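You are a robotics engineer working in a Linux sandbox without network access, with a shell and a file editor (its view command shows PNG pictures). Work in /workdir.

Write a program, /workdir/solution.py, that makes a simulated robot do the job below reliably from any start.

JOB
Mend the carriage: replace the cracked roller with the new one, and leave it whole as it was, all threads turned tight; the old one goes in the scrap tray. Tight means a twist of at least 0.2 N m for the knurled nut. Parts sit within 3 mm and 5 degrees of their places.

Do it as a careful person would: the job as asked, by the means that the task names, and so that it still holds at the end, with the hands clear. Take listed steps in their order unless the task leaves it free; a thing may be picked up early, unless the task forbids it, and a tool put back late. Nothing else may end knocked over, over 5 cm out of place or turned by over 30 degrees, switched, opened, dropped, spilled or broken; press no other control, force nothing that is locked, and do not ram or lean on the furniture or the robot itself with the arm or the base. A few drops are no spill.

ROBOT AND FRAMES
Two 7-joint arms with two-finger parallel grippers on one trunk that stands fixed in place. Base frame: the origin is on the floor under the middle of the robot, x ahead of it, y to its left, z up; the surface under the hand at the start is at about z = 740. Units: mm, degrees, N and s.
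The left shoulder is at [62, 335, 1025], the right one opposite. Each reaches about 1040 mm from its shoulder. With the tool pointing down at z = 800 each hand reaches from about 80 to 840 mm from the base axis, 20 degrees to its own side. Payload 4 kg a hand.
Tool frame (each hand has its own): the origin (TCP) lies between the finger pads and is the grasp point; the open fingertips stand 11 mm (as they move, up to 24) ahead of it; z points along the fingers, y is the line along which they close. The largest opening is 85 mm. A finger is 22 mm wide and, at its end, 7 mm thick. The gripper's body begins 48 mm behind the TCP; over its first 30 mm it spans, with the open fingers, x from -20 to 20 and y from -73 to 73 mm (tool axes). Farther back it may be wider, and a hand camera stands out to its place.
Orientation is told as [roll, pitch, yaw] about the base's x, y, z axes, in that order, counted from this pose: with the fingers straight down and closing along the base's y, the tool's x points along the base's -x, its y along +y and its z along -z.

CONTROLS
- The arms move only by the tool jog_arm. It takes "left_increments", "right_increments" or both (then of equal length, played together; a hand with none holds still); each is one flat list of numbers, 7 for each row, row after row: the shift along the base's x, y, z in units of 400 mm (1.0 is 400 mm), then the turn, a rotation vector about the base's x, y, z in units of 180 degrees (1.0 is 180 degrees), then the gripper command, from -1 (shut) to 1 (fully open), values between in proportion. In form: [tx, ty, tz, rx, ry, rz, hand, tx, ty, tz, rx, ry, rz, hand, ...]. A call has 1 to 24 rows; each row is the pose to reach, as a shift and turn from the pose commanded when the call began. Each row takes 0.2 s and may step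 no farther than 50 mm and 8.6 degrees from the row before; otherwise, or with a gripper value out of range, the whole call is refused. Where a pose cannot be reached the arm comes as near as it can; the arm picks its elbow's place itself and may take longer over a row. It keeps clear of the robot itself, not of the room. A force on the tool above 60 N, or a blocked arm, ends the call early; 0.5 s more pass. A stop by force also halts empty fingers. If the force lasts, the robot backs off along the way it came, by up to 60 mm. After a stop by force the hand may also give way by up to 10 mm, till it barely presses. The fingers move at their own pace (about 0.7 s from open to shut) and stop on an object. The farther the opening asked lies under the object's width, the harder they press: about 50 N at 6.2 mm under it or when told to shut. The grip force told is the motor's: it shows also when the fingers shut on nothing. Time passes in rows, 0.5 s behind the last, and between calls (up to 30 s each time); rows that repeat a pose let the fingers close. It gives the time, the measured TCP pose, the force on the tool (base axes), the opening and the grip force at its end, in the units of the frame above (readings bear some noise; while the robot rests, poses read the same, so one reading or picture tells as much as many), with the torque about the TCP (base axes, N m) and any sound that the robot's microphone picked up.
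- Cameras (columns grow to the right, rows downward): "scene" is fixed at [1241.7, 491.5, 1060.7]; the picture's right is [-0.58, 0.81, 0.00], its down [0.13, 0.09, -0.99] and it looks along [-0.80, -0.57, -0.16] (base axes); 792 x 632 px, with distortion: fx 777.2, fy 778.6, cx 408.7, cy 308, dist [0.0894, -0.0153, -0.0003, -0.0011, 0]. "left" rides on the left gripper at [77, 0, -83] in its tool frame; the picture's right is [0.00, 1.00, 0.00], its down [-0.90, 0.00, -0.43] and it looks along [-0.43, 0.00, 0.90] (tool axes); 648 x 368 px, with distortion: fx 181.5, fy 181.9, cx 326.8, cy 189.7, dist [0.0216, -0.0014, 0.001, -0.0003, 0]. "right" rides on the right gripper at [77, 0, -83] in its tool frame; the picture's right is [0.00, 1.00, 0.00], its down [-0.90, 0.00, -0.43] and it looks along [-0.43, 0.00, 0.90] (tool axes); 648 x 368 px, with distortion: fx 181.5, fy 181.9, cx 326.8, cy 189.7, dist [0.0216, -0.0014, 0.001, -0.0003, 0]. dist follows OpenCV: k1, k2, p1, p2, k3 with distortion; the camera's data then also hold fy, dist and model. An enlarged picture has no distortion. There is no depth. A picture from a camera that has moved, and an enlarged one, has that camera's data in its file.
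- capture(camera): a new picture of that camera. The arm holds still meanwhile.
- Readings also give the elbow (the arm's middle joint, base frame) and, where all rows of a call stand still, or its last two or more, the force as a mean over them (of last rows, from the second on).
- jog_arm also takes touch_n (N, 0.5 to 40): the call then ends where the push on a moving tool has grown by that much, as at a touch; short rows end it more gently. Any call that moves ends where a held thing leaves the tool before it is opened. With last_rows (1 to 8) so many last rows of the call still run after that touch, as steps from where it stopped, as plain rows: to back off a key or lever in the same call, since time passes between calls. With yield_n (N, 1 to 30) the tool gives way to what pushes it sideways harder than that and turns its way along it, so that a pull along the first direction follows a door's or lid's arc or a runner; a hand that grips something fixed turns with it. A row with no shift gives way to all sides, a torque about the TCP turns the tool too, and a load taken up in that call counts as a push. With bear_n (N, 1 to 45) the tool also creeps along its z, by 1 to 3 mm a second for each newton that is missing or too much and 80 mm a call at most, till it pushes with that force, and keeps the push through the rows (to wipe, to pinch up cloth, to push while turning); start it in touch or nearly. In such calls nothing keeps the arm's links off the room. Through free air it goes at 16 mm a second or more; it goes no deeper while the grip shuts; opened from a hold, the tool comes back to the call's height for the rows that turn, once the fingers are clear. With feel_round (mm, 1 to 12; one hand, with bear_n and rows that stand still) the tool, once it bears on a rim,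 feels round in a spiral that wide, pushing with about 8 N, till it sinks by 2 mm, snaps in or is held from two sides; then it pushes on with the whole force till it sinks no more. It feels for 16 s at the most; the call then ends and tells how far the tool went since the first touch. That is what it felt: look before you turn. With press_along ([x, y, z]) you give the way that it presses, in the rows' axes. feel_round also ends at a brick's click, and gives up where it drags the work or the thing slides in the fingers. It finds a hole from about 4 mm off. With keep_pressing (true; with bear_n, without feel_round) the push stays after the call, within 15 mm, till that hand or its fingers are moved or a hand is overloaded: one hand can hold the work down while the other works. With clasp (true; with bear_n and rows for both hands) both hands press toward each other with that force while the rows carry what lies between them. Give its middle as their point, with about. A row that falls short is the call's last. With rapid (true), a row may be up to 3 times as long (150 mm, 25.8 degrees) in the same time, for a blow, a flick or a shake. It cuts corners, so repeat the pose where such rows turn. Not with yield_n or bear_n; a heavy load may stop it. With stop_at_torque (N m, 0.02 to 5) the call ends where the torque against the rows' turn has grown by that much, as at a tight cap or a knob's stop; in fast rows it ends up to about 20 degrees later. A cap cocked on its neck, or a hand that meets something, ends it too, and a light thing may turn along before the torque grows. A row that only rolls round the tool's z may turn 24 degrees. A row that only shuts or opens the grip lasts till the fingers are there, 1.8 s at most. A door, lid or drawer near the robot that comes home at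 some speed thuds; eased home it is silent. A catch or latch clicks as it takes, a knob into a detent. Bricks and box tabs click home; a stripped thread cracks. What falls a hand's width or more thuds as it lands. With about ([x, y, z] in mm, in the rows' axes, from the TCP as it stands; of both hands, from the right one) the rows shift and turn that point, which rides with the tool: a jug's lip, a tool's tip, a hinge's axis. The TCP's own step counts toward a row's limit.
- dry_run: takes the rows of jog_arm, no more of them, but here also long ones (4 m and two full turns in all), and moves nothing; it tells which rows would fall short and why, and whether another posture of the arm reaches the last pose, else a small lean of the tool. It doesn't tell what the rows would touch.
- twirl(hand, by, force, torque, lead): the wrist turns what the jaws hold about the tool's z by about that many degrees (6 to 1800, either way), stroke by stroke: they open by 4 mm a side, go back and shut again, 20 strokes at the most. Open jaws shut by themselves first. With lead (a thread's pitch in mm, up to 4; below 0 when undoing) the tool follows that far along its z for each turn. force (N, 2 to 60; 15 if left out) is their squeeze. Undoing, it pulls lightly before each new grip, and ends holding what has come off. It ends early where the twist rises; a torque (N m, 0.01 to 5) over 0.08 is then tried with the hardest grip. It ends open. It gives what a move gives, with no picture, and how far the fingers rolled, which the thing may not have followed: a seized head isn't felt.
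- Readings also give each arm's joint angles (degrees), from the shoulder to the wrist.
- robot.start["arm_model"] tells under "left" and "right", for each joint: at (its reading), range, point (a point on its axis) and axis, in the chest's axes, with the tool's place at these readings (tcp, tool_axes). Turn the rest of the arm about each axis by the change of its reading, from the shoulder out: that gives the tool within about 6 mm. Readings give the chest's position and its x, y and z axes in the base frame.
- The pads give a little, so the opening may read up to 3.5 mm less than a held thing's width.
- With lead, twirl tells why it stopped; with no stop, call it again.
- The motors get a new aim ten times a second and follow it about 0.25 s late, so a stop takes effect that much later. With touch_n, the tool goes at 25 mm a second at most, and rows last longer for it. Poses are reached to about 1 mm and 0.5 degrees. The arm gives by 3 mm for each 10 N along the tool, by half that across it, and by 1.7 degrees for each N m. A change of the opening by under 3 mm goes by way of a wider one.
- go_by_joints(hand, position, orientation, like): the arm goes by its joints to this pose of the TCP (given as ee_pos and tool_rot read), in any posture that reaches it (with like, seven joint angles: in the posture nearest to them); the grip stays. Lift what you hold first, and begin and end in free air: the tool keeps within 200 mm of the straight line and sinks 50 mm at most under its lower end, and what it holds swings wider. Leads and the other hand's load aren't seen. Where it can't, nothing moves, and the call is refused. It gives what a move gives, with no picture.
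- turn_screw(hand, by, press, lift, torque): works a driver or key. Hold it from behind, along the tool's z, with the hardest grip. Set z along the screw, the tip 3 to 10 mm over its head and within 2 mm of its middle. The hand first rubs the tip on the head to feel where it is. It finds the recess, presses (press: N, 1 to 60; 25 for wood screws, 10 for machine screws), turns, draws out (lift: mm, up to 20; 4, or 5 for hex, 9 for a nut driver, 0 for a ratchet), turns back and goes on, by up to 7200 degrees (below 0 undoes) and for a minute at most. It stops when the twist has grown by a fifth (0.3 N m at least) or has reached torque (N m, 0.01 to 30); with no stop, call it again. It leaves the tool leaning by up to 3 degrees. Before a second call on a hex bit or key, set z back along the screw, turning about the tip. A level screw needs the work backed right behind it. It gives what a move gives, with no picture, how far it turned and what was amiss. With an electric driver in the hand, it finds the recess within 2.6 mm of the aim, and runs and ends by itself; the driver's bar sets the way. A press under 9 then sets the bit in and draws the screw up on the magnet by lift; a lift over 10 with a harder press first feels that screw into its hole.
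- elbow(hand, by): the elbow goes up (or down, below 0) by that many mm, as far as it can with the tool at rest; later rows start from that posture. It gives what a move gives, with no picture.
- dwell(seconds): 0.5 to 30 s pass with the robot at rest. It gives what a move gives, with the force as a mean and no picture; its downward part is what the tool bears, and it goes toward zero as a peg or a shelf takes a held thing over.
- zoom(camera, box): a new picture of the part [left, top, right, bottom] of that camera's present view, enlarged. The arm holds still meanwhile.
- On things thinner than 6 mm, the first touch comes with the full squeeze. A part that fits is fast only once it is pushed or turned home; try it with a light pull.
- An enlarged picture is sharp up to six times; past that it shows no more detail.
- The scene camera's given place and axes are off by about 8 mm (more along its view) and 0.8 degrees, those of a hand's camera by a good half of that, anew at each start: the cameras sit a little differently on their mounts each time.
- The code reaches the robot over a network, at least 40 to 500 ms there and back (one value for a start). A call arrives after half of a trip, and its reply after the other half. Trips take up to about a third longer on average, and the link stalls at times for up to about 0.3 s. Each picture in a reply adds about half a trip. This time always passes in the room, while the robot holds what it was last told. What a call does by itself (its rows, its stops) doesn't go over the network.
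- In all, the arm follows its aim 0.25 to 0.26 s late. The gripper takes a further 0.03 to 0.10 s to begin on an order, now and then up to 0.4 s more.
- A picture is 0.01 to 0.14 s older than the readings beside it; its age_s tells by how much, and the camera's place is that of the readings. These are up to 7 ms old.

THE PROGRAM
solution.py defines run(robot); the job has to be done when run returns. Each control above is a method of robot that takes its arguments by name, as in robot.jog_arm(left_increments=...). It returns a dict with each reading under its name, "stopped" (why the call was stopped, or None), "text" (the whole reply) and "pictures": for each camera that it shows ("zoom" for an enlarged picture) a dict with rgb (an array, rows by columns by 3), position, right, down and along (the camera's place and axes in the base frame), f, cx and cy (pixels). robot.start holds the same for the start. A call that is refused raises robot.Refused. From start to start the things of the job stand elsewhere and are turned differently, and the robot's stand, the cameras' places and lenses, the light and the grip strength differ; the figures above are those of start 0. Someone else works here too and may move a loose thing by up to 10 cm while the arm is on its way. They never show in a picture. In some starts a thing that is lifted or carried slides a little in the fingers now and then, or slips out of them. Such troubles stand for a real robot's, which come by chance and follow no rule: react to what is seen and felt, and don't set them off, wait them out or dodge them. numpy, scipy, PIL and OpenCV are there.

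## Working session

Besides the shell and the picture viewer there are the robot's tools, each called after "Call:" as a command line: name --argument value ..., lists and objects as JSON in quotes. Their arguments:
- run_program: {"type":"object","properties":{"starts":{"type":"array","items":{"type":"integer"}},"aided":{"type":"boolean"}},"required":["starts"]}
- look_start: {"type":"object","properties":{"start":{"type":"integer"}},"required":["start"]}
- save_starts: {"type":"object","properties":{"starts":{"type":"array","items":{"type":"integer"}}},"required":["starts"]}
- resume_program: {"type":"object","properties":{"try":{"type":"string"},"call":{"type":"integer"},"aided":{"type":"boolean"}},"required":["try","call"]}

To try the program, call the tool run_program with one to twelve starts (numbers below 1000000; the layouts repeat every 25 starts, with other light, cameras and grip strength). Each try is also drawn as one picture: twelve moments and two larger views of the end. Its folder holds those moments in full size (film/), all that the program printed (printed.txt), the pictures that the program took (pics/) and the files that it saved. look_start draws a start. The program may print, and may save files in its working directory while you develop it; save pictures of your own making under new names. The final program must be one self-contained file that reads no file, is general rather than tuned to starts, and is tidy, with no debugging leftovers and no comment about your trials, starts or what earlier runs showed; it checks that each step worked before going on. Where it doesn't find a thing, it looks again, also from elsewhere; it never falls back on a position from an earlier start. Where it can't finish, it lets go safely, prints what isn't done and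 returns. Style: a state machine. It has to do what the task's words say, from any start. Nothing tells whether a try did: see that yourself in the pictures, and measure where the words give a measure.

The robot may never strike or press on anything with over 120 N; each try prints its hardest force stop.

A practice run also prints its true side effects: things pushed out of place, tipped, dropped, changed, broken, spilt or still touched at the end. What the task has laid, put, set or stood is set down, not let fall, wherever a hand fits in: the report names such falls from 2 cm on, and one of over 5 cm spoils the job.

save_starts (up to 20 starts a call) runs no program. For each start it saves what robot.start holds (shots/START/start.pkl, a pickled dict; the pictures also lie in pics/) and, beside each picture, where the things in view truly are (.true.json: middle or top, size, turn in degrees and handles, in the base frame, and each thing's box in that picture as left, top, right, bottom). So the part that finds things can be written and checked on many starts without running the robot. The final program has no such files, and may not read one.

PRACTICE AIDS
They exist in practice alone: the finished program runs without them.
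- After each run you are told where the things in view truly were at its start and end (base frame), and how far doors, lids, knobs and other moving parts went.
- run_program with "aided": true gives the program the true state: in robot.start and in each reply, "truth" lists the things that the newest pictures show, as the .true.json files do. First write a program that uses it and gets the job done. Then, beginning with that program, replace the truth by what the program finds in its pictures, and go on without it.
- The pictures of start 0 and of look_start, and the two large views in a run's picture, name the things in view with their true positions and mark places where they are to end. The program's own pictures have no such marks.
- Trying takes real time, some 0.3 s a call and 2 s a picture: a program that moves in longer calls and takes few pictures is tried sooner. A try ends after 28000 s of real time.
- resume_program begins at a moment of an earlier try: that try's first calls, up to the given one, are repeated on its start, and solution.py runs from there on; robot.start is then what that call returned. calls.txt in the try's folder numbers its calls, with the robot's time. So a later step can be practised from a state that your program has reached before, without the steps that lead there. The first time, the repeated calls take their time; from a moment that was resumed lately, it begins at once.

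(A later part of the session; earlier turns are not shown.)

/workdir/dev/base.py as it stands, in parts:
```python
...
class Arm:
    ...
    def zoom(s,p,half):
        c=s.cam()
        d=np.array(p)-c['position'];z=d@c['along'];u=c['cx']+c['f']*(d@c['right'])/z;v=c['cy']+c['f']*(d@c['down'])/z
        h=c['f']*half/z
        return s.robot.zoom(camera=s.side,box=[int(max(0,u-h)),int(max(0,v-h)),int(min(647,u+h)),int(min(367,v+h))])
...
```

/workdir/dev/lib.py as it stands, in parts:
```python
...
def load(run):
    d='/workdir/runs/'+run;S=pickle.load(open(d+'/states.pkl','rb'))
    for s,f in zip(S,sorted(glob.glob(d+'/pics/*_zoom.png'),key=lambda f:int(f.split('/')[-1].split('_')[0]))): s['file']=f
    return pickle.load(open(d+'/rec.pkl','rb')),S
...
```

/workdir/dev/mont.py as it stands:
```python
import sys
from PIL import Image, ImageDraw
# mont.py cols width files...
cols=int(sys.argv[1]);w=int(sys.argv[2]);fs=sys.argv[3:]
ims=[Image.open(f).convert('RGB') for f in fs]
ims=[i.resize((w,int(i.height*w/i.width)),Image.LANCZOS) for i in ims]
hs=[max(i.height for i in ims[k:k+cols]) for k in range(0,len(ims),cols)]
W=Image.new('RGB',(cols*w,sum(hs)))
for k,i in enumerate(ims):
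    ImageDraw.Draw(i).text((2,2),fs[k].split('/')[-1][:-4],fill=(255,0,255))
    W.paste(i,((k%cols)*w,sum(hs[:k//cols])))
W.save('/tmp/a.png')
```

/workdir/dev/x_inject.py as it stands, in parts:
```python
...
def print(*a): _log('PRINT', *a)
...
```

Call:
run_program --starts '[24,47,300,301,302,303,304,305,306,307,308,309]'

```text
start 24: the program ran to its end; ended at 1177 s after 539 calls; force stops 0; side effects: none; picture: runs/029_start24/film.png
truly, at the start (base frame, mm): roller middle [634.0, 80.0, 747.0], turned 26.0 degrees; brass collar middle [718.0, -80.0, 789.0], turned -180.0 degrees; roller middle [622.0, -80.0, 775.0], turned -180.0 degrees; brass collar middle [622.0, -80.0, 789.0], turned -180.0 degrees; roller middle [718.0, -134.0, 775.0], turned -180.0 degrees; brass collar middle [718.0, -134.0, 789.0], turned -180.0 degrees; roller middle [622.0, -134.0, 775.0], turned -180.0 degrees; brass collar middle [622.0, -134.0, 789.0], turned -180.0 degrees; carriage cover middle [670.0, -107.0, 804.0], turned -180.0 degrees; belt clamp middle [670.0, -107.0, 817.0], turned -180.0 degrees; knurled nut middle [697.0, -107.0, 830.0], turned -180.0 degrees; thread cap middle [697.0, -107.0, 852.0], turned -180.0 degrees; knurled nut middle [643.0, -107.0, 830.0], turned -180.0 degrees; thread cap middle [643.0, -107.0, 852.0], turned -180.0 degrees; cracked roller middle [718.0, -80.0, 775.0], turned -180.0 degrees; scrap tray top [345.0, -85.0, 744.0], turned -170.0 degrees
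truly, at the end (base frame, mm): roller middle [718.0, -79.0, 775.0], turned 26.0 degrees; brass collar middle [718.0, -80.0, 789.0], turned 80.0 degrees; roller middle [622.0, -80.0, 775.0], turned -180.0 degrees; brass collar middle [622.0, -80.0, 789.0], turned -180.0 degrees; roller middle [718.0, -134.0, 775.0], turned -180.0 degrees; brass collar middle [718.0, -134.0, 789.0], turned -180.0 degrees; roller middle [622.0, -134.0, 775.0], turned -180.0 degrees; brass collar middle [622.0, -134.0, 789.0], turned -180.0 degrees; carriage cover middle [671.0, -107.0, 804.0], turned 180.0 degrees; belt clamp middle [671.0, -107.0, 817.0], turned 180.0 degrees; knurled nut middle [697.0, -107.0, 830.0], turned 46.0 degrees; thread cap middle [697.0, -107.0, 852.0], turned 179.0 degrees; knurled nut middle [643.0, -107.0, 830.0], turned 17.0 degrees; thread cap middle [643.0, -107.0, 852.0], turned -179.0 degrees; cracked roller middle [345.0, -85.0, 751.0], turned -130.0 degrees; scrap tray top [345.0, -85.0, 744.0], turned -170.0 degrees
A knurled nut is tightened to 0.3 N m.
A knurled nut is tightened to 0.26 N m.
The carriage is mended; the cracked roller is in the scrap tray.

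start 47: the program ran to its end; ended at 1315 s after 649 calls; force stops 0; side effects: none; picture: runs/029_start47/film.png
truly, at the start (base frame, mm): roller middle [864.0, 45.0, 747.0], turned -42.0 degrees; brass collar middle [668.0, -130.0, 789.0], turned -180.0 degrees; roller middle [572.0, -130.0, 775.0], turned -180.0 degrees; brass collar middle [572.0, -130.0, 789.0], turned -180.0 degrees; roller middle [668.0, -184.0, 775.0], turned -180.0 degrees; brass collar middle [668.0, -184.0, 789.0], turned -180.0 degrees; roller middle [572.0, -184.0, 775.0], turned -180.0 degrees; brass collar middle [572.0, -184.0, 789.0], turned -180.0 degrees; carriage cover middle [620.0, -157.0, 804.0], turned -180.0 degrees; belt clamp middle [620.0, -157.0, 817.0], turned -180.0 degrees; knurled nut middle [647.0, -157.0, 830.0], turned -180.0 degrees; thread cap middle [647.0, -157.0, 852.0], turned -180.0 degrees; knurled nut middle [593.0, -157.0, 830.0], turned -180.0 degrees; thread cap middle [593.0, -157.0, 852.0], turned -180.0 degrees; cracked roller middle [668.0, -130.0, 775.0], turned -180.0 degrees; scrap tray top [288.0, -115.0, 744.0], turned -162.0 degrees
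truly, at the end (base frame, mm): roller middle [668.0, -129.0, 775.0], turned 127.0 degrees; brass collar middle [668.0, -130.0, 789.0], turned -50.0 degrees; roller middle [572.0, -130.0, 775.0], turned -180.0 degrees; brass collar middle [572.0, -130.0, 789.0], turned -180.0 degrees; roller middle [668.0, -184.0, 775.0], turned -180.0 degrees; brass collar middle [668.0, -184.0, 789.0], turned -180.0 degrees; roller middle [572.0, -184.0, 775.0], turned -180.0 degrees; brass collar middle [572.0, -184.0, 789.0], turned -180.0 degrees; carriage cover middle [621.0, -157.0, 804.0], turned 180.0 degrees; belt clamp middle [620.0, -157.0, 817.0], turned 180.0 degrees; knurled nut middle [647.0, -157.0, 830.0], turned 45.0 degrees; thread cap middle [647.0, -157.0, 852.0], turned 180.0 degrees; knurled nut middle [593.0, -157.0, 830.0], turned 18.0 degrees; thread cap middle [593.0, -157.0, 852.0], turned -180.0 degrees; cracked roller middle [290.0, -115.0, 751.0], turned -140.0 degrees; scrap tray top [288.0, -115.0, 744.0], turned -162.0 degrees
park: stopped in row 13 (right hand): the held thing left the tool; the commanded pose is now the measured one
lift: stopped in row 2 (right hand): the held thing left the tool; the commanded pose is now the measured one
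A knurled nut is tightened to 0.3 N m.
A knurled nut is tightened to 0.26 N m.
The carriage is mended; the cracked roller is in the scrap tray.

start 300: the program ran to its end; ended at 1224 s after 559 calls; force stops 0; side effects: none; picture: runs/029_start300/film.png
truly, at the start (base frame, mm): roller middle [822.0, -137.0, 747.0], turned -26.0 degrees; brass collar middle [668.0, -80.0, 789.0], turned -180.0 degrees; roller middle [572.0, -80.0, 775.0], turned -180.0 degrees; brass collar middle [572.0, -80.0, 789.0], turned -180.0 degrees; roller middle [668.0, -134.0, 775.0], turned -180.0 degrees; brass collar middle [668.0, -134.0, 789.0], turned -180.0 degrees; roller middle [572.0, -134.0, 775.0], turned -180.0 degrees; brass collar middle [572.0, -134.0, 789.0], turned -180.0 degrees; carriage cover middle [620.0, -107.0, 804.0], turned -180.0 degrees; belt clamp middle [620.0, -107.0, 817.0], turned -180.0 degrees; knurled nut middle [647.0, -107.0, 830.0], turned -180.0 degrees; thread cap middle [647.0, -107.0, 852.0], turned -180.0 degrees; knurled nut middle [593.0, -107.0, 830.0], turned -180.0 degrees; thread cap middle [593.0, -107.0, 852.0], turned -180.0 degrees; cracked roller middle [668.0, -80.0, 775.0], turned -180.0 degrees; scrap tray top [432.0, 37.0, 744.0], turned -86.0 degrees
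truly, at the end (base frame, mm): roller middle [668.0, -80.0, 775.0], turned -123.0 degrees; brass collar middle [668.0, -80.0, 789.0], turned 160.0 degrees; roller middle [572.0, -80.0, 775.0], turned -180.0 degrees; brass collar middle [572.0, -80.0, 789.0], turned -180.0 degrees; roller middle [668.0, -134.0, 775.0], turned -180.0 degrees; brass collar middle [668.0, -134.0, 789.0], turned -180.0 degrees; roller middle [572.0, -134.0, 775.0], turned -180.0 degrees; brass collar middle [572.0, -134.0, 789.0], turned -180.0 degrees; carriage cover middle [620.0, -107.0, 804.0], turned 180.0 degrees; belt clamp middle [620.0, -107.0, 817.0], turned 180.0 degrees; knurled nut middle [647.0, -107.0, 830.0], turned 39.0 degrees; thread cap middle [647.0, -107.0, 852.0], turned 180.0 degrees; knurled nut middle [593.0, -107.0, 830.0], turned 95.0 degrees; thread cap middle [593.0, -107.0, 852.0], turned -171.0 degrees; cracked roller middle [431.0, 37.0, 751.0], turned 134.0 degrees; scrap tray top [432.0, 37.0, 744.0], turned -86.0 degrees
A knurled nut is tightened to 0.3 N m.
A knurled nut is tightened to 0.3 N m.
The carriage is mended; the cracked roller is in the scrap tray.

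start 301: the program ran to its end; ended at 1200 s after 572 calls; force stops 0; side effects: none; picture: runs/029_start301/film.png
truly, at the start (base frame, mm): roller middle [846.0, -64.0, 747.0], turned 114.0 degrees; brass collar middle [718.0, -80.0, 789.0], turned -180.0 degrees; roller middle [622.0, -80.0, 775.0], turned -180.0 degrees; brass collar middle [622.0, -80.0, 789.0], turned -180.0 degrees; roller middle [718.0, -134.0, 775.0], turned -180.0 degrees; brass collar middle [718.0, -134.0, 789.0], turned -180.0 degrees; roller middle [622.0, -134.0, 775.0], turned -180.0 degrees; brass collar middle [622.0, -134.0, 789.0], turned -180.0 degrees; carriage cover middle [670.0, -107.0, 804.0], turned -180.0 degrees; belt clamp middle [670.0, -107.0, 817.0], turned -180.0 degrees; knurled nut middle [697.0, -107.0, 830.0], turned -180.0 degrees; thread cap middle [697.0, -107.0, 852.0], turned -180.0 degrees; knurled nut middle [643.0, -107.0, 830.0], turned -180.0 degrees; thread cap middle [643.0, -107.0, 852.0], turned -180.0 degrees; cracked roller middle [718.0, -80.0, 775.0], turned -180.0 degrees; scrap tray top [480.0, 4.0, 744.0], turned 164.0 degrees
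truly, at the end (base frame, mm): roller middle [718.0, -80.0, 775.0], turned -47.0 degrees; brass collar middle [718.0, -80.0, 789.0], turned -179.0 degrees; roller middle [622.0, -80.0, 775.0], turned -180.0 degrees; brass collar middle [622.0, -80.0, 789.0], turned -180.0 degrees; roller middle [718.0, -134.0, 775.0], turned -180.0 degrees; brass collar middle [718.0, -134.0, 789.0], turned -180.0 degrees; roller middle [622.0, -134.0, 775.0], turned -180.0 degrees; carriage cover middle [670.0, -106.0, 804.0], turned 180.0 degrees; belt clamp middle [670.0, -107.0, 817.0], turned 180.0 degrees; knurled nut middle [697.0, -107.0, 830.0], turned 47.0 degrees; thread cap middle [697.0, -107.0, 852.0], turned -109.0 degrees; knurled nut middle [643.0, -107.0, 830.0], turned 14.0 degrees; thread cap middle [643.0, -107.0, 852.0], turned 170.0 degrees; cracked roller middle [479.0, 4.0, 751.0], turned -156.0 degrees; scrap tray top [480.0, 4.0, 744.0], turned 164.0 degrees; scrap tray middle [480.0, 4.0, 755.0], turned 164.0 degrees
A knurled nut is tightened to 0.3 N m.
A knurled nut is tightened to 0.26 N m.
The carriage is mended; the cracked roller is in the scrap tray.

start 302: the program ran to its end; ended at 1184 s after 580 calls; force stops 0; side effects: none; picture: runs/029_start302/film.png
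truly, at the start (base frame, mm): roller middle [759.0, 66.0, 747.0], turned -43.0 degrees; brass collar middle [668.0, -30.0, 789.0], turned -180.0 degrees; roller middle [572.0, -30.0, 775.0], turned -180.0 degrees; brass collar middle [572.0, -30.0, 789.0], turned -180.0 degrees; roller middle [668.0, -84.0, 775.0], turned -180.0 degrees; brass collar middle [668.0, -84.0, 789.0], turned -180.0 degrees; roller middle [572.0, -84.0, 775.0], turned -180.0 degrees; brass collar middle [572.0, -84.0, 789.0], turned -180.0 degrees; carriage cover middle [620.0, -57.0, 804.0], turned -180.0 degrees; belt clamp middle [620.0, -57.0, 817.0], turned -180.0 degrees; knurled nut middle [647.0, -57.0, 830.0], turned -180.0 degrees; thread cap middle [647.0, -57.0, 852.0], turned -180.0 degrees; knurled nut middle [593.0, -57.0, 830.0], turned -180.0 degrees; thread cap middle [593.0, -57.0, 852.0], turned -180.0 degrees; cracked roller middle [668.0, -30.0, 775.0], turned -180.0 degrees; scrap tray top [441.0, 35.0, 744.0], turned -177.0 degrees
truly, at the end (base frame, mm): roller middle [668.0, -29.0, 775.0], turned -46.0 degrees; brass collar middle [668.0, -29.0, 789.0], turned -170.0 degrees; roller middle [572.0, -30.0, 775.0], turned -180.0 degrees; brass collar middle [572.0, -30.0, 789.0], turned -180.0 degrees; roller middle [668.0, -84.0, 775.0], turned -180.0 degrees; brass collar middle [668.0, -84.0, 789.0], turned -180.0 degrees; roller middle [572.0, -84.0, 775.0], turned -180.0 degrees; brass collar middle [572.0, -84.0, 789.0], turned -180.0 degrees; carriage cover middle [620.0, -56.0, 804.0], turned -180.0 degrees; belt clamp middle [620.0, -56.0, 817.0], turned 180.0 degrees; knurled nut middle [647.0, -57.0, 830.0], turned 42.0 degrees; thread cap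 middle [647.0, -57.0, 852.0], turned -149.0 degrees; knurled nut middle [593.0, -57.0, 830.0], turned 95.0 degrees; thread cap middle [593.0, -57.0, 852.0], turned 161.0 degrees; cracked roller middle [440.0, 36.0, 751.0], turned -137.0 degrees; scrap tray top [441.0, 35.0, 744.0], turned -177.0 degrees
grasp: the new roller is not where it was
A knurled nut is tightened to 0.3 N m.
A knurled nut is tightened to 0.3 N m.
The carriage is mended; the cracked roller is in the scrap tray.

start 303: the program ran to its end; ended at 1466 s after 731 calls; force stops 0; side effects: none; picture: runs/029_start303/film.png
truly, at the start (base frame, mm): roller middle [600.0, 83.0, 747.0], turned 38.0 degrees; brass collar middle [718.0, -80.0, 789.0], turned -180.0 degrees; roller middle [622.0, -80.0, 775.0], turned -180.0 degrees; brass collar middle [622.0, -80.0, 789.0], turned -180.0 degrees; roller middle [718.0, -134.0, 775.0], turned -180.0 degrees; brass collar middle [718.0, -134.0, 789.0], turned -180.0 degrees; roller middle [622.0, -134.0, 775.0], turned -180.0 degrees; brass collar middle [622.0, -134.0, 789.0], turned -180.0 degrees; carriage cover middle [670.0, -107.0, 804.0], turned -180.0 degrees; belt clamp middle [670.0, -107.0, 817.0], turned -180.0 degrees; knurled nut middle [697.0, -107.0, 830.0], turned -180.0 degrees; thread cap middle [697.0, -107.0, 852.0], turned -180.0 degrees; knurled nut middle [643.0, -107.0, 830.0], turned -180.0 degrees; thread cap middle [643.0, -107.0, 852.0], turned -180.0 degrees; cracked roller middle [718.0, -80.0, 775.0], turned -180.0 degrees; scrap tray top [386.0, 11.0, 744.0], turned -155.0 degrees
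truly, at the end (base frame, mm): roller middle [718.0, -80.0, 775.0], turned -22.0 degrees; brass collar middle [718.0, -79.0, 789.0], turned -14.0 degrees; roller middle [622.0, -80.0, 775.0], turned -180.0 degrees; brass collar middle [622.0, -80.0, 789.0], turned -180.0 degrees; roller middle [718.0, -134.0, 775.0], turned -180.0 degrees; brass collar middle [718.0, -134.0, 789.0], turned -180.0 degrees; roller middle [622.0, -134.0, 775.0], turned -180.0 degrees; brass collar middle [622.0, -134.0, 789.0], turned -180.0 degrees; carriage cover middle [670.0, -106.0, 804.0], turned 180.0 degrees; belt clamp middle [670.0, -107.0, 817.0], turned 180.0 degrees; knurled nut middle [697.0, -107.0, 830.0], turned 39.0 degrees; thread cap middle [697.0, -107.0, 852.0], turned -180.0 degrees; knurled nut middle [643.0, -107.0, 830.0], turned -4.0 degrees; thread cap middle [643.0, -107.0, 852.0], turned 180.0 degrees; cracked roller middle [386.0, 10.0, 751.0], turned -125.0 degrees; scrap tray top [386.0, 11.0, 744.0], turned -155.0 degrees
park: stopped in row 1 (right hand): the held thing left the tool; the commanded pose is now the measured one
drag: a pose was out of reach
recover: a pose was out of reach
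recover: a pose was out of reach
recover: a pose was out of reach
recover: a pose was out of reach
recover: a pose was out of reach
A knurled nut is tightened to 0.3 N m.
A knurled nut is tightened to 0.3 N m.
The carriage is mended; the cracked roller is in the scrap tray.

start 304: the program ran to its end; ended at 1591 s after 762 calls; force stops 0; side effects: none; picture: runs/029_start304/film.png
truly, at the start (base frame, mm): roller middle [697.0, -228.0, 747.0], turned -79.0 degrees; brass collar middle [668.0, -80.0, 789.0], turned -180.0 degrees; roller middle [572.0, -80.0, 775.0], turned -180.0 degrees; brass collar middle [572.0, -80.0, 789.0], turned -180.0 degrees; roller middle [668.0, -134.0, 775.0], turned -180.0 degrees; brass collar middle [668.0, -134.0, 789.0], turned -180.0 degrees; roller middle [572.0, -134.0, 775.0], turned -180.0 degrees; brass collar middle [572.0, -134.0, 789.0], turned -180.0 degrees; carriage cover middle [620.0, -107.0, 804.0], turned -180.0 degrees; belt clamp middle [620.0, -107.0, 817.0], turned -180.0 degrees; knurled nut middle [647.0, -107.0, 830.0], turned -180.0 degrees; thread cap middle [647.0, -107.0, 852.0], turned -180.0 degrees; knurled nut middle [593.0, -107.0, 830.0], turned -180.0 degrees; thread cap middle [593.0, -107.0, 852.0], turned -180.0 degrees; cracked roller middle [668.0, -80.0, 775.0], turned -180.0 degrees; scrap tray top [447.0, -190.0, 744.0], turned -154.0 degrees
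truly, at the end (base frame, mm): roller middle [668.0, -80.0, 775.0], turned -139.0 degrees; brass collar middle [668.0, -79.0, 789.0], turned -121.0 degrees; roller middle [572.0, -80.0, 775.0], turned -180.0 degrees; brass collar middle [572.0, -80.0, 789.0], turned -180.0 degrees; roller middle [668.0, -134.0, 775.0], turned -180.0 degrees; brass collar middle [668.0, -134.0, 789.0], turned -180.0 degrees; roller middle [572.0, -134.0, 775.0], turned -180.0 degrees; brass collar middle [572.0, -134.0, 789.0], turned -180.0 degrees; carriage cover middle [620.0, -107.0, 804.0], turned -180.0 degrees; belt clamp middle [621.0, -107.0, 817.0], turned 180.0 degrees; knurled nut middle [647.0, -107.0, 830.0], turned 41.0 degrees; thread cap middle [647.0, -107.0, 852.0], turned -162.0 degrees; knurled nut middle [593.0, -107.0, 830.0], turned 122.0 degrees; thread cap middle [593.0, -107.0, 852.0], turned 179.0 degrees; cracked roller middle [446.0, -188.0, 751.0], turned -126.0 degrees; scrap tray top [447.0, -190.0, 744.0], turned -154.0 degrees
park: stopped in row 13 (right hand): the held thing left the tool; the commanded pose is now the measured one
grasp: the brass collar is not where it was
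A knurled nut is tightened to 0.26 N m.
A knurled nut is tightened to 0.26 N m.
check_seat: the cap has not snapped on
The carriage is mended; the cracked roller is in the scrap tray.

start 305: the program ran to its end; ended at 1223 s after 615 calls; force stops 0; side effects: none; picture: runs/029_start305/film.png
truly, at the start (base frame, mm): roller middle [620.0, 89.0, 747.0], turned -63.0 degrees; brass collar middle [668.0, -30.0, 789.0], turned 180.0 degrees; roller middle [572.0, -30.0, 775.0], turned -180.0 degrees; brass collar middle [572.0, -30.0, 789.0], turned 180.0 degrees; roller middle [668.0, -84.0, 775.0], turned -180.0 degrees; roller middle [572.0, -84.0, 775.0], turned -180.0 degrees; brass collar middle [572.0, -84.0, 789.0], turned 180.0 degrees; carriage cover middle [620.0, -57.0, 804.0], turned -180.0 degrees; belt clamp middle [620.0, -57.0, 817.0], turned -180.0 degrees; knurled nut middle [647.0, -57.0, 830.0], turned -180.0 degrees; thread cap middle [647.0, -57.0, 852.0], turned -180.0 degrees; knurled nut middle [593.0, -57.0, 830.0], turned 180.0 degrees; thread cap middle [593.0, -57.0, 852.0], turned -180.0 degrees; cracked roller middle [668.0, -30.0, 775.0], turned -180.0 degrees; scrap tray top [406.0, -47.0, 744.0], turned 166.0 degrees; leaflet middle [557.0, -294.0, 873.0], turned 166.0 degrees
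truly, at the end (base frame, mm): roller middle [668.0, -30.0, 775.0], turned -93.0 degrees; brass collar middle [668.0, -30.0, 789.0], turned 180.0 degrees; roller middle [572.0, -30.0, 775.0], turned -180.0 degrees; brass collar middle [572.0, -30.0, 789.0], turned -180.0 degrees; roller middle [668.0, -84.0, 775.0], turned 180.0 degrees; roller middle [572.0, -84.0, 775.0], turned -180.0 degrees; brass collar middle [572.0, -84.0, 789.0], turned -180.0 degrees; carriage cover middle [621.0, -57.0, 804.0], turned -180.0 degrees; belt clamp middle [619.0, -57.0, 817.0], turned 180.0 degrees; knurled nut middle [647.0, -57.0, 830.0], turned 41.0 degrees; thread cap middle [647.0, -57.0, 852.0], turned 170.0 degrees; knurled nut middle [593.0, -57.0, 830.0], turned 37.0 degrees; thread cap middle [593.0, -57.0, 852.0], turned 179.0 degrees; cracked roller middle [407.0, -46.0, 751.0], turned -156.0 degrees; scrap tray top [406.0, -47.0, 744.0], turned 166.0 degrees; scrap tray middle [406.0, -47.0, 755.0], turned 166.0 degrees
lift: stopped in row 14 (right hand): the held thing left the tool; the commanded pose is now the measured one
grasp: the belt clamp is not where it was
A knurled nut is tightened to 0.24 N m.
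A knurled nut is tightened to 0.26 N m.
The carriage is mended; the cracked roller is in the scrap tray.

start 306: the program ran to its end; ended at 1237 s after 591 calls; force stops 0; side effects: none; picture: runs/029_start306/film.png
truly, at the start (base frame, mm): roller middle [787.0, 0.0, 747.0], turned -80.0 degrees; brass collar middle [718.0, -130.0, 789.0], turned -180.0 degrees; roller middle [622.0, -130.0, 775.0], turned -180.0 degrees; brass collar middle [622.0, -130.0, 789.0], turned -180.0 degrees; roller middle [718.0, -184.0, 775.0], turned -180.0 degrees; brass collar middle [718.0, -184.0, 789.0], turned -180.0 degrees; roller middle [622.0, -184.0, 775.0], turned -180.0 degrees; brass collar middle [622.0, -184.0, 789.0], turned -180.0 degrees; carriage cover middle [670.0, -157.0, 804.0], turned -180.0 degrees; belt clamp middle [670.0, -157.0, 817.0], turned -180.0 degrees; knurled nut middle [697.0, -157.0, 830.0], turned -180.0 degrees; thread cap middle [697.0, -157.0, 852.0], turned -180.0 degrees; knurled nut middle [643.0, -157.0, 830.0], turned -180.0 degrees; thread cap middle [643.0, -157.0, 852.0], turned -180.0 degrees; cracked roller middle [718.0, -130.0, 775.0], turned -180.0 degrees; scrap tray top [377.0, -158.0, 744.0], turned 170.0 degrees
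truly, at the end (base frame, mm): roller middle [718.0, -129.0, 775.0], turned -82.0 degrees; brass collar middle [718.0, -129.0, 789.0], turned -180.0 degrees; roller middle [622.0, -130.0, 775.0], turned -180.0 degrees; brass collar middle [622.0, -130.0, 789.0], turned -180.0 degrees; roller middle [718.0, -184.0, 775.0], turned -180.0 degrees; brass collar middle [718.0, -184.0, 789.0], turned -180.0 degrees; roller middle [622.0, -184.0, 775.0], turned -180.0 degrees; brass collar middle [622.0, -184.0, 789.0], turned -180.0 degrees; carriage cover middle [671.0, -156.0, 804.0], turned 180.0 degrees; belt clamp middle [669.0, -157.0, 817.0], turned 180.0 degrees; knurled nut middle [697.0, -157.0, 830.0], turned 42.0 degrees; thread cap middle [697.0, -157.0, 852.0], turned 171.0 degrees; knurled nut middle [643.0, -157.0, 830.0], turned -22.0 degrees; thread cap middle [643.0, -157.0, 852.0], turned -180.0 degrees; cracked roller middle [377.0, -157.0, 751.0], turned -150.0 degrees; scrap tray top [377.0, -158.0, 744.0], turned 170.0 degrees
park: the knurled nut has left the fingers
A knurled nut is tightened to 0.3 N m.
A knurled nut is tightened to 0.3 N m.
The carriage is mended; the cracked roller is in the scrap tray.

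start 307: the program ran to its end; ended at 1356 s after 594 calls; force stops 0; side effects: none; picture: runs/029_start307/film.png
truly, at the start (base frame, mm): roller middle [486.0, 18.0, 747.0], turned 72.0 degrees; brass collar middle [668.0, -130.0, 789.0], turned -180.0 degrees; roller middle [572.0, -130.0, 775.0], turned -180.0 degrees; brass collar middle [572.0, -130.0, 789.0], turned -180.0 degrees; roller middle [668.0, -184.0, 775.0], turned -180.0 degrees; brass collar middle [668.0, -184.0, 789.0], turned -180.0 degrees; roller middle [572.0, -184.0, 775.0], turned -180.0 degrees; brass collar middle [572.0, -184.0, 789.0], turned -180.0 degrees; carriage cover middle [620.0, -157.0, 804.0], turned -180.0 degrees; belt clamp middle [620.0, -157.0, 817.0], turned -180.0 degrees; knurled nut middle [647.0, -157.0, 830.0], turned -180.0 degrees; thread cap middle [647.0, -157.0, 852.0], turned -180.0 degrees; knurled nut middle [593.0, -157.0, 830.0], turned -180.0 degrees; thread cap middle [593.0, -157.0, 852.0], turned -180.0 degrees; cracked roller middle [668.0, -130.0, 775.0], turned -180.0 degrees; scrap tray top [306.0, -176.0, 744.0], turned 145.0 degrees
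truly, at the end (base frame, mm): roller middle [668.0, -129.0, 775.0], turned 72.0 degrees; brass collar middle [668.0, -129.0, 789.0], turned 170.0 degrees; roller middle [572.0, -130.0, 775.0], turned -180.0 degrees; brass collar middle [572.0, -130.0, 789.0], turned -180.0 degrees; roller middle [668.0, -184.0, 775.0], turned -180.0 degrees; brass collar middle [668.0, -184.0, 789.0], turned -180.0 degrees; roller middle [572.0, -184.0, 775.0], turned -180.0 degrees; brass collar middle [572.0, -184.0, 789.0], turned -180.0 degrees; carriage cover middle [621.0, -157.0, 804.0], turned 180.0 degrees; belt clamp middle [620.0, -156.0, 817.0], turned 180.0 degrees; knurled nut middle [647.0, -157.0, 830.0], turned 42.0 degrees; thread cap middle [647.0, -157.0, 852.0], turned 169.0 degrees; knurled nut middle [593.0, -157.0, 830.0], turned 100.0 degrees; thread cap middle [593.0, -157.0, 852.0], turned -180.0 degrees; cracked roller middle [306.0, -177.0, 751.0], turned -176.0 degrees; scrap tray top [306.0, -176.0, 744.0], turned 145.0 degrees
grasp: the belt clamp is not where it was
A knurled nut is tightened to 0.3 N m.
A knurled nut is tightened to 0.3 N m.
The carriage is mended; the cracked roller is in the scrap tray.

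start 308: the program ran to its end; ended at 1225 s after 568 calls; force stops 0; side effects: none; picture: runs/029_start308/film.png
truly, at the start (base frame, mm): roller middle [656.0, -126.0, 747.0], turned 43.0 degrees; brass collar middle [668.0, -30.0, 789.0], turned -180.0 degrees; roller middle [572.0, -30.0, 775.0], turned -180.0 degrees; brass collar middle [572.0, -30.0, 789.0], turned -180.0 degrees; roller middle [668.0, -84.0, 775.0], turned -180.0 degrees; brass collar middle [668.0, -84.0, 789.0], turned -180.0 degrees; roller middle [572.0, -84.0, 775.0], turned -180.0 degrees; brass collar middle [572.0, -84.0, 789.0], turned -180.0 degrees; carriage cover middle [620.0, -57.0, 804.0], turned -180.0 degrees; belt clamp middle [620.0, -57.0, 817.0], turned -180.0 degrees; knurled nut middle [647.0, -57.0, 830.0], turned -180.0 degrees; thread cap middle [647.0, -57.0, 852.0], turned -180.0 degrees; knurled nut middle [593.0, -57.0, 830.0], turned -180.0 degrees; thread cap middle [593.0, -57.0, 852.0], turned -180.0 degrees; cracked roller middle [668.0, -30.0, 775.0], turned -180.0 degrees; scrap tray top [277.0, -108.0, 744.0], turned -178.0 degrees
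truly, at the end (base frame, mm): roller middle [668.0, -29.0, 775.0], turned -177.0 degrees; brass collar middle [668.0, -30.0, 789.0], turned 170.0 degrees; roller middle [572.0, -30.0, 775.0], turned -180.0 degrees; brass collar middle [572.0, -30.0, 789.0], turned -180.0 degrees; roller middle [668.0, -84.0, 775.0], turned -180.0 degrees; brass collar middle [668.0, -84.0, 789.0], turned -180.0 degrees; roller middle [572.0, -84.0, 775.0], turned -180.0 degrees; brass collar middle [572.0, -84.0, 789.0], turned -180.0 degrees; carriage cover middle [621.0, -57.0, 804.0], turned 180.0 degrees; belt clamp middle [620.0, -56.0, 817.0], turned 180.0 degrees; knurled nut middle [647.0, -57.0, 830.0], turned 34.0 degrees; thread cap middle [647.0, -57.0, 852.0], turned 141.0 degrees; knurled nut middle [593.0, -57.0, 830.0], turned 21.0 degrees; thread cap middle [593.0, -57.0, 852.0], turned -172.0 degrees; cracked roller middle [277.0, -107.0, 751.0], turned -139.0 degrees; scrap tray top [277.0, -108.0, 744.0], turned -178.0 degrees
offer: stopped in row 13 (right hand): the held thing left the tool; the commanded pose is now the measured one
A knurled nut is tightened to 0.3 N m.
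A knurled nut is tightened to 0.26 N m.
The carriage is mended; the cracked roller is in the scrap tray.

start 309: the program ran to its end; ended at 1207 s after 598 calls; force stops 0; side effects: none; picture: runs/029_start309/film.png
truly, at the start (base frame, mm): roller middle [906.0, 62.0, 747.0], turned 30.0 degrees; brass collar middle [718.0, -80.0, 789.0], turned -180.0 degrees; roller middle [622.0, -80.0, 775.0], turned -180.0 degrees; brass collar middle [622.0, -80.0, 789.0], turned -180.0 degrees; roller middle [718.0, -134.0, 775.0], turned -180.0 degrees; brass collar middle [718.0, -134.0, 789.0], turned -180.0 degrees; roller middle [622.0, -134.0, 775.0], turned -180.0 degrees; brass collar middle [622.0, -134.0, 789.0], turned -180.0 degrees; carriage cover middle [670.0, -107.0, 804.0], turned -180.0 degrees; belt clamp middle [670.0, -107.0, 817.0], turned -180.0 degrees; knurled nut middle [697.0, -107.0, 830.0], turned -180.0 degrees; thread cap middle [697.0, -107.0, 852.0], turned -180.0 degrees; knurled nut middle [643.0, -107.0, 830.0], turned -180.0 degrees; thread cap middle [643.0, -107.0, 852.0], turned -180.0 degrees; cracked roller middle [718.0, -80.0, 775.0], turned -180.0 degrees; scrap tray top [421.0, -155.0, 744.0], turned 172.0 degrees
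truly, at the end (base frame, mm): roller middle [718.0, -79.0, 775.0], turned -101.0 degrees; brass collar middle [718.0, -80.0, 789.0], turned 60.0 degrees; roller middle [622.0, -80.0, 775.0], turned -180.0 degrees; brass collar middle [622.0, -80.0, 789.0], turned -180.0 degrees; roller middle [718.0, -134.0, 775.0], turned -180.0 degrees; brass collar middle [718.0, -134.0, 789.0], turned -180.0 degrees; roller middle [622.0, -134.0, 775.0], turned -180.0 degrees; carriage cover middle [669.0, -106.0, 804.0], turned 180.0 degrees; belt clamp middle [670.0, -106.0, 817.0], turned -180.0 degrees; knurled nut middle [697.0, -107.0, 830.0], turned 39.0 degrees; thread cap middle [697.0, -107.0, 852.0], turned -179.0 degrees; knurled nut middle [643.0, -107.0, 830.0], turned 98.0 degrees; thread cap middle [643.0, -107.0, 852.0], turned -179.0 degrees; cracked roller middle [421.0, -155.0, 751.0], turned -149.0 degrees; scrap tray top [421.0, -155.0, 744.0], turned 172.0 degrees; scrap tray middle [421.0, -155.0, 755.0], turned 172.0 degrees
grasp: the brass collar is not where it was
A knurled nut is tightened to 0.3 N m.
A knurled nut is tightened to 0.3 N m.
The carriage is mended; the cracked roller is in the scrap tray.
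```

```bash
cd /workdir; ls runs/029_start303 ; grep -n -i "reach\|left the" runs/029_start303/calls.txt | cut -c1-260 | head -20; sed -n 1,3p runs/029_start303/calls.txt | cut -c1-300
```

```text
calls.txt
film
film.png
pics
printed.txt
solution.py
1 3.0 s jog_arm
2 3.8 s jog_arm
3 7.4 s jog_arm
```

View /workdir/runs/029_start303/film.png

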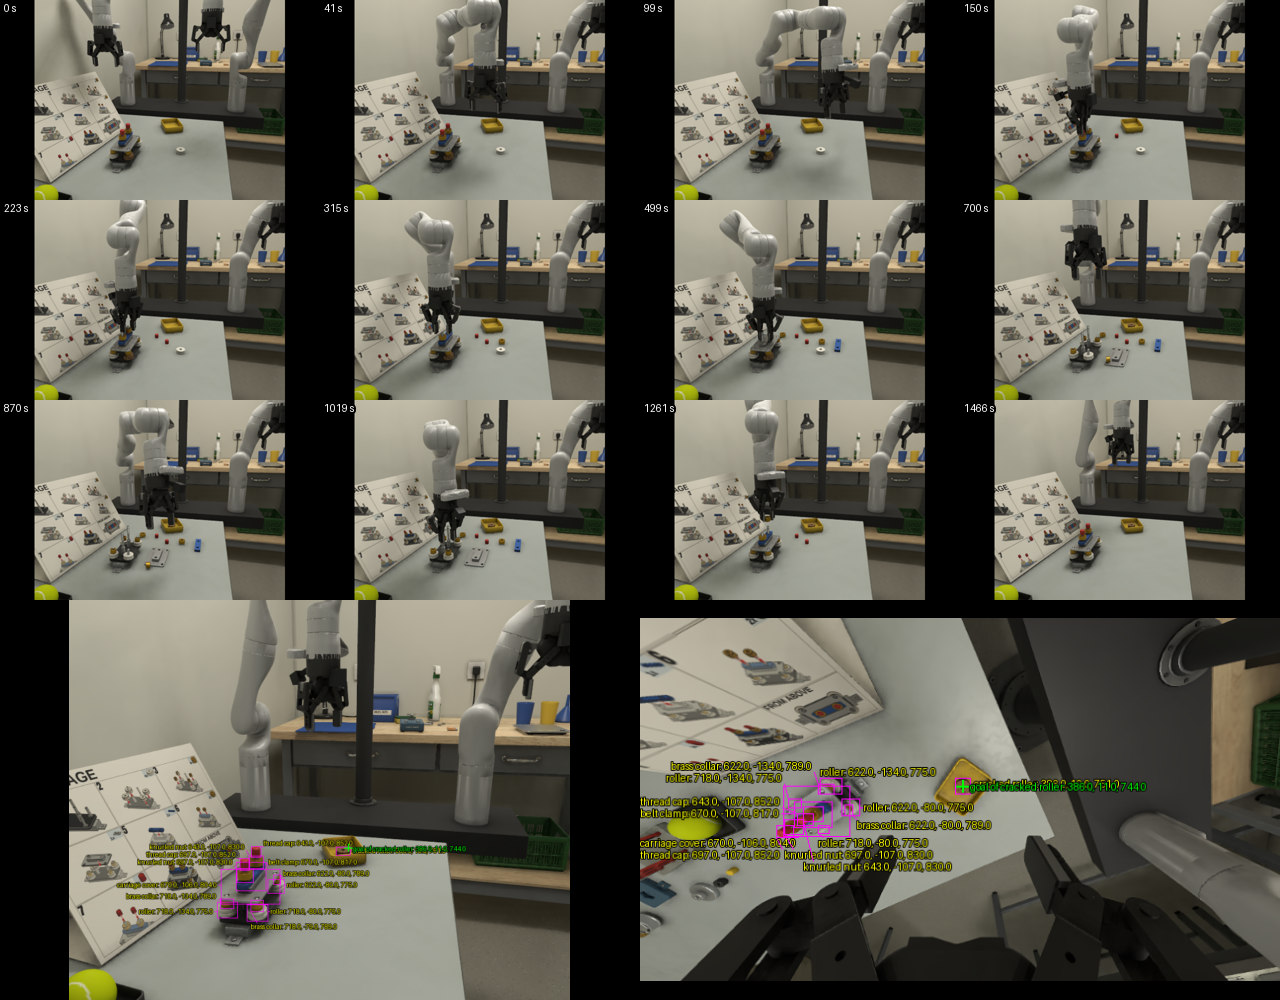

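```bash
cd /workdir && python3 - <<'EOF'
import glob,json
T={int(l.split()[0]):l.split() for l in open('runs/029_start303/calls.txt')}
F=sorted(glob.glob('runs/029_start303/pics/*zoom.json'),key=lambda f:int(f.split('/')[-1].split('_')[0]))
o=[]
for f in F:
    n=int(f.split('/')[-1].split('_')[0])
    if n in T and 540<float(T[n][1])<900:
        print(n,T[n][1],json.load(open(f))['position'],end=' | ');o.append(f[:-4]+'png')
open('/tmp/l','w').write(' '.join(o))
EOF
python3 dev/mont.py 8 230 $(cat /tmp/l)
```

```text
253 544.6 [593.1, -106.1, 921.7] | 262 557.4 [461.4, 144.0, 897.1] | 270 569.6 [592.3, -105.9, 910.5] | 277 577.2 [567.6, 4.8, 898.5] | 285 600.3 [761.9, -25.3, 898.4] | 295 622.3 [429.2, 46.8, 1134.2] | 298 627.8 [639.1, -134.1, 1134.9] | 300 630.4 [579.4, 56.6, 1132.9] | 303 633.6 [544.8, -106.0, 1134.0] | 305 635.2 [441.1, 176.2, 1133.3] | 307 643.0 [456.3, -186.9, 1133.8] | 309 644.9 [600.7, -277.2, 1133.9] | 312 647.8 [610.5, -143.5, 998.4] | 315 653.7 [786.8, -96.2, 1004.1] | 318 657.2 [734.5, 86.5, 1009.6] | 321 665.3 [561.5, 45.2, 999.3] | 328 679.9 [756.6, -13.4, 878.5] | 333 683.7 [353.9, 80.4, 935.8] | 340 708.7 [354.2, 79.8, 900.6] | 343 713.6 [574.1, 154.5, 893.5] | 347 719.6 [573.9, 155.1, 849.2] | 352 727.6 [766.1, -21.5, 928.3] | 362 739.6 [767.0, -21.6, 922.7] | 371 764.5 [606.4, 42.4, 991.7] | 374 771.3 [770.2, 80.6, 1008.9] | 377 774.7 [821.9, -102.1, 1003.0] | 380 778.3 [658.6, -143.8, 993.5] | 385 784.7 [429.7, 45.5, 1128.4] | 388 788.2 [641.3, -133.1, 1128.3] | 390 790.4 [580.2, 57.0, 1128.0] | 392 794.0 [544.5, -107.4, 1128.5] | 394 802.0 [441.1, 175.6, 1128.7] | 396 803.0 [456.9, -187.6, 1129.0] | 398 807.0 [600.3, -278.4, 1128.3] | 401 809.3 [623.4, -138.6, 994.3] | 404 815.2 [797.5, -93.8, 1000.7] | 408 823.2 [744.9, 89.6, 1005.4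] | 411 846.1 [574.2, 47.9, 993.6] | 
```

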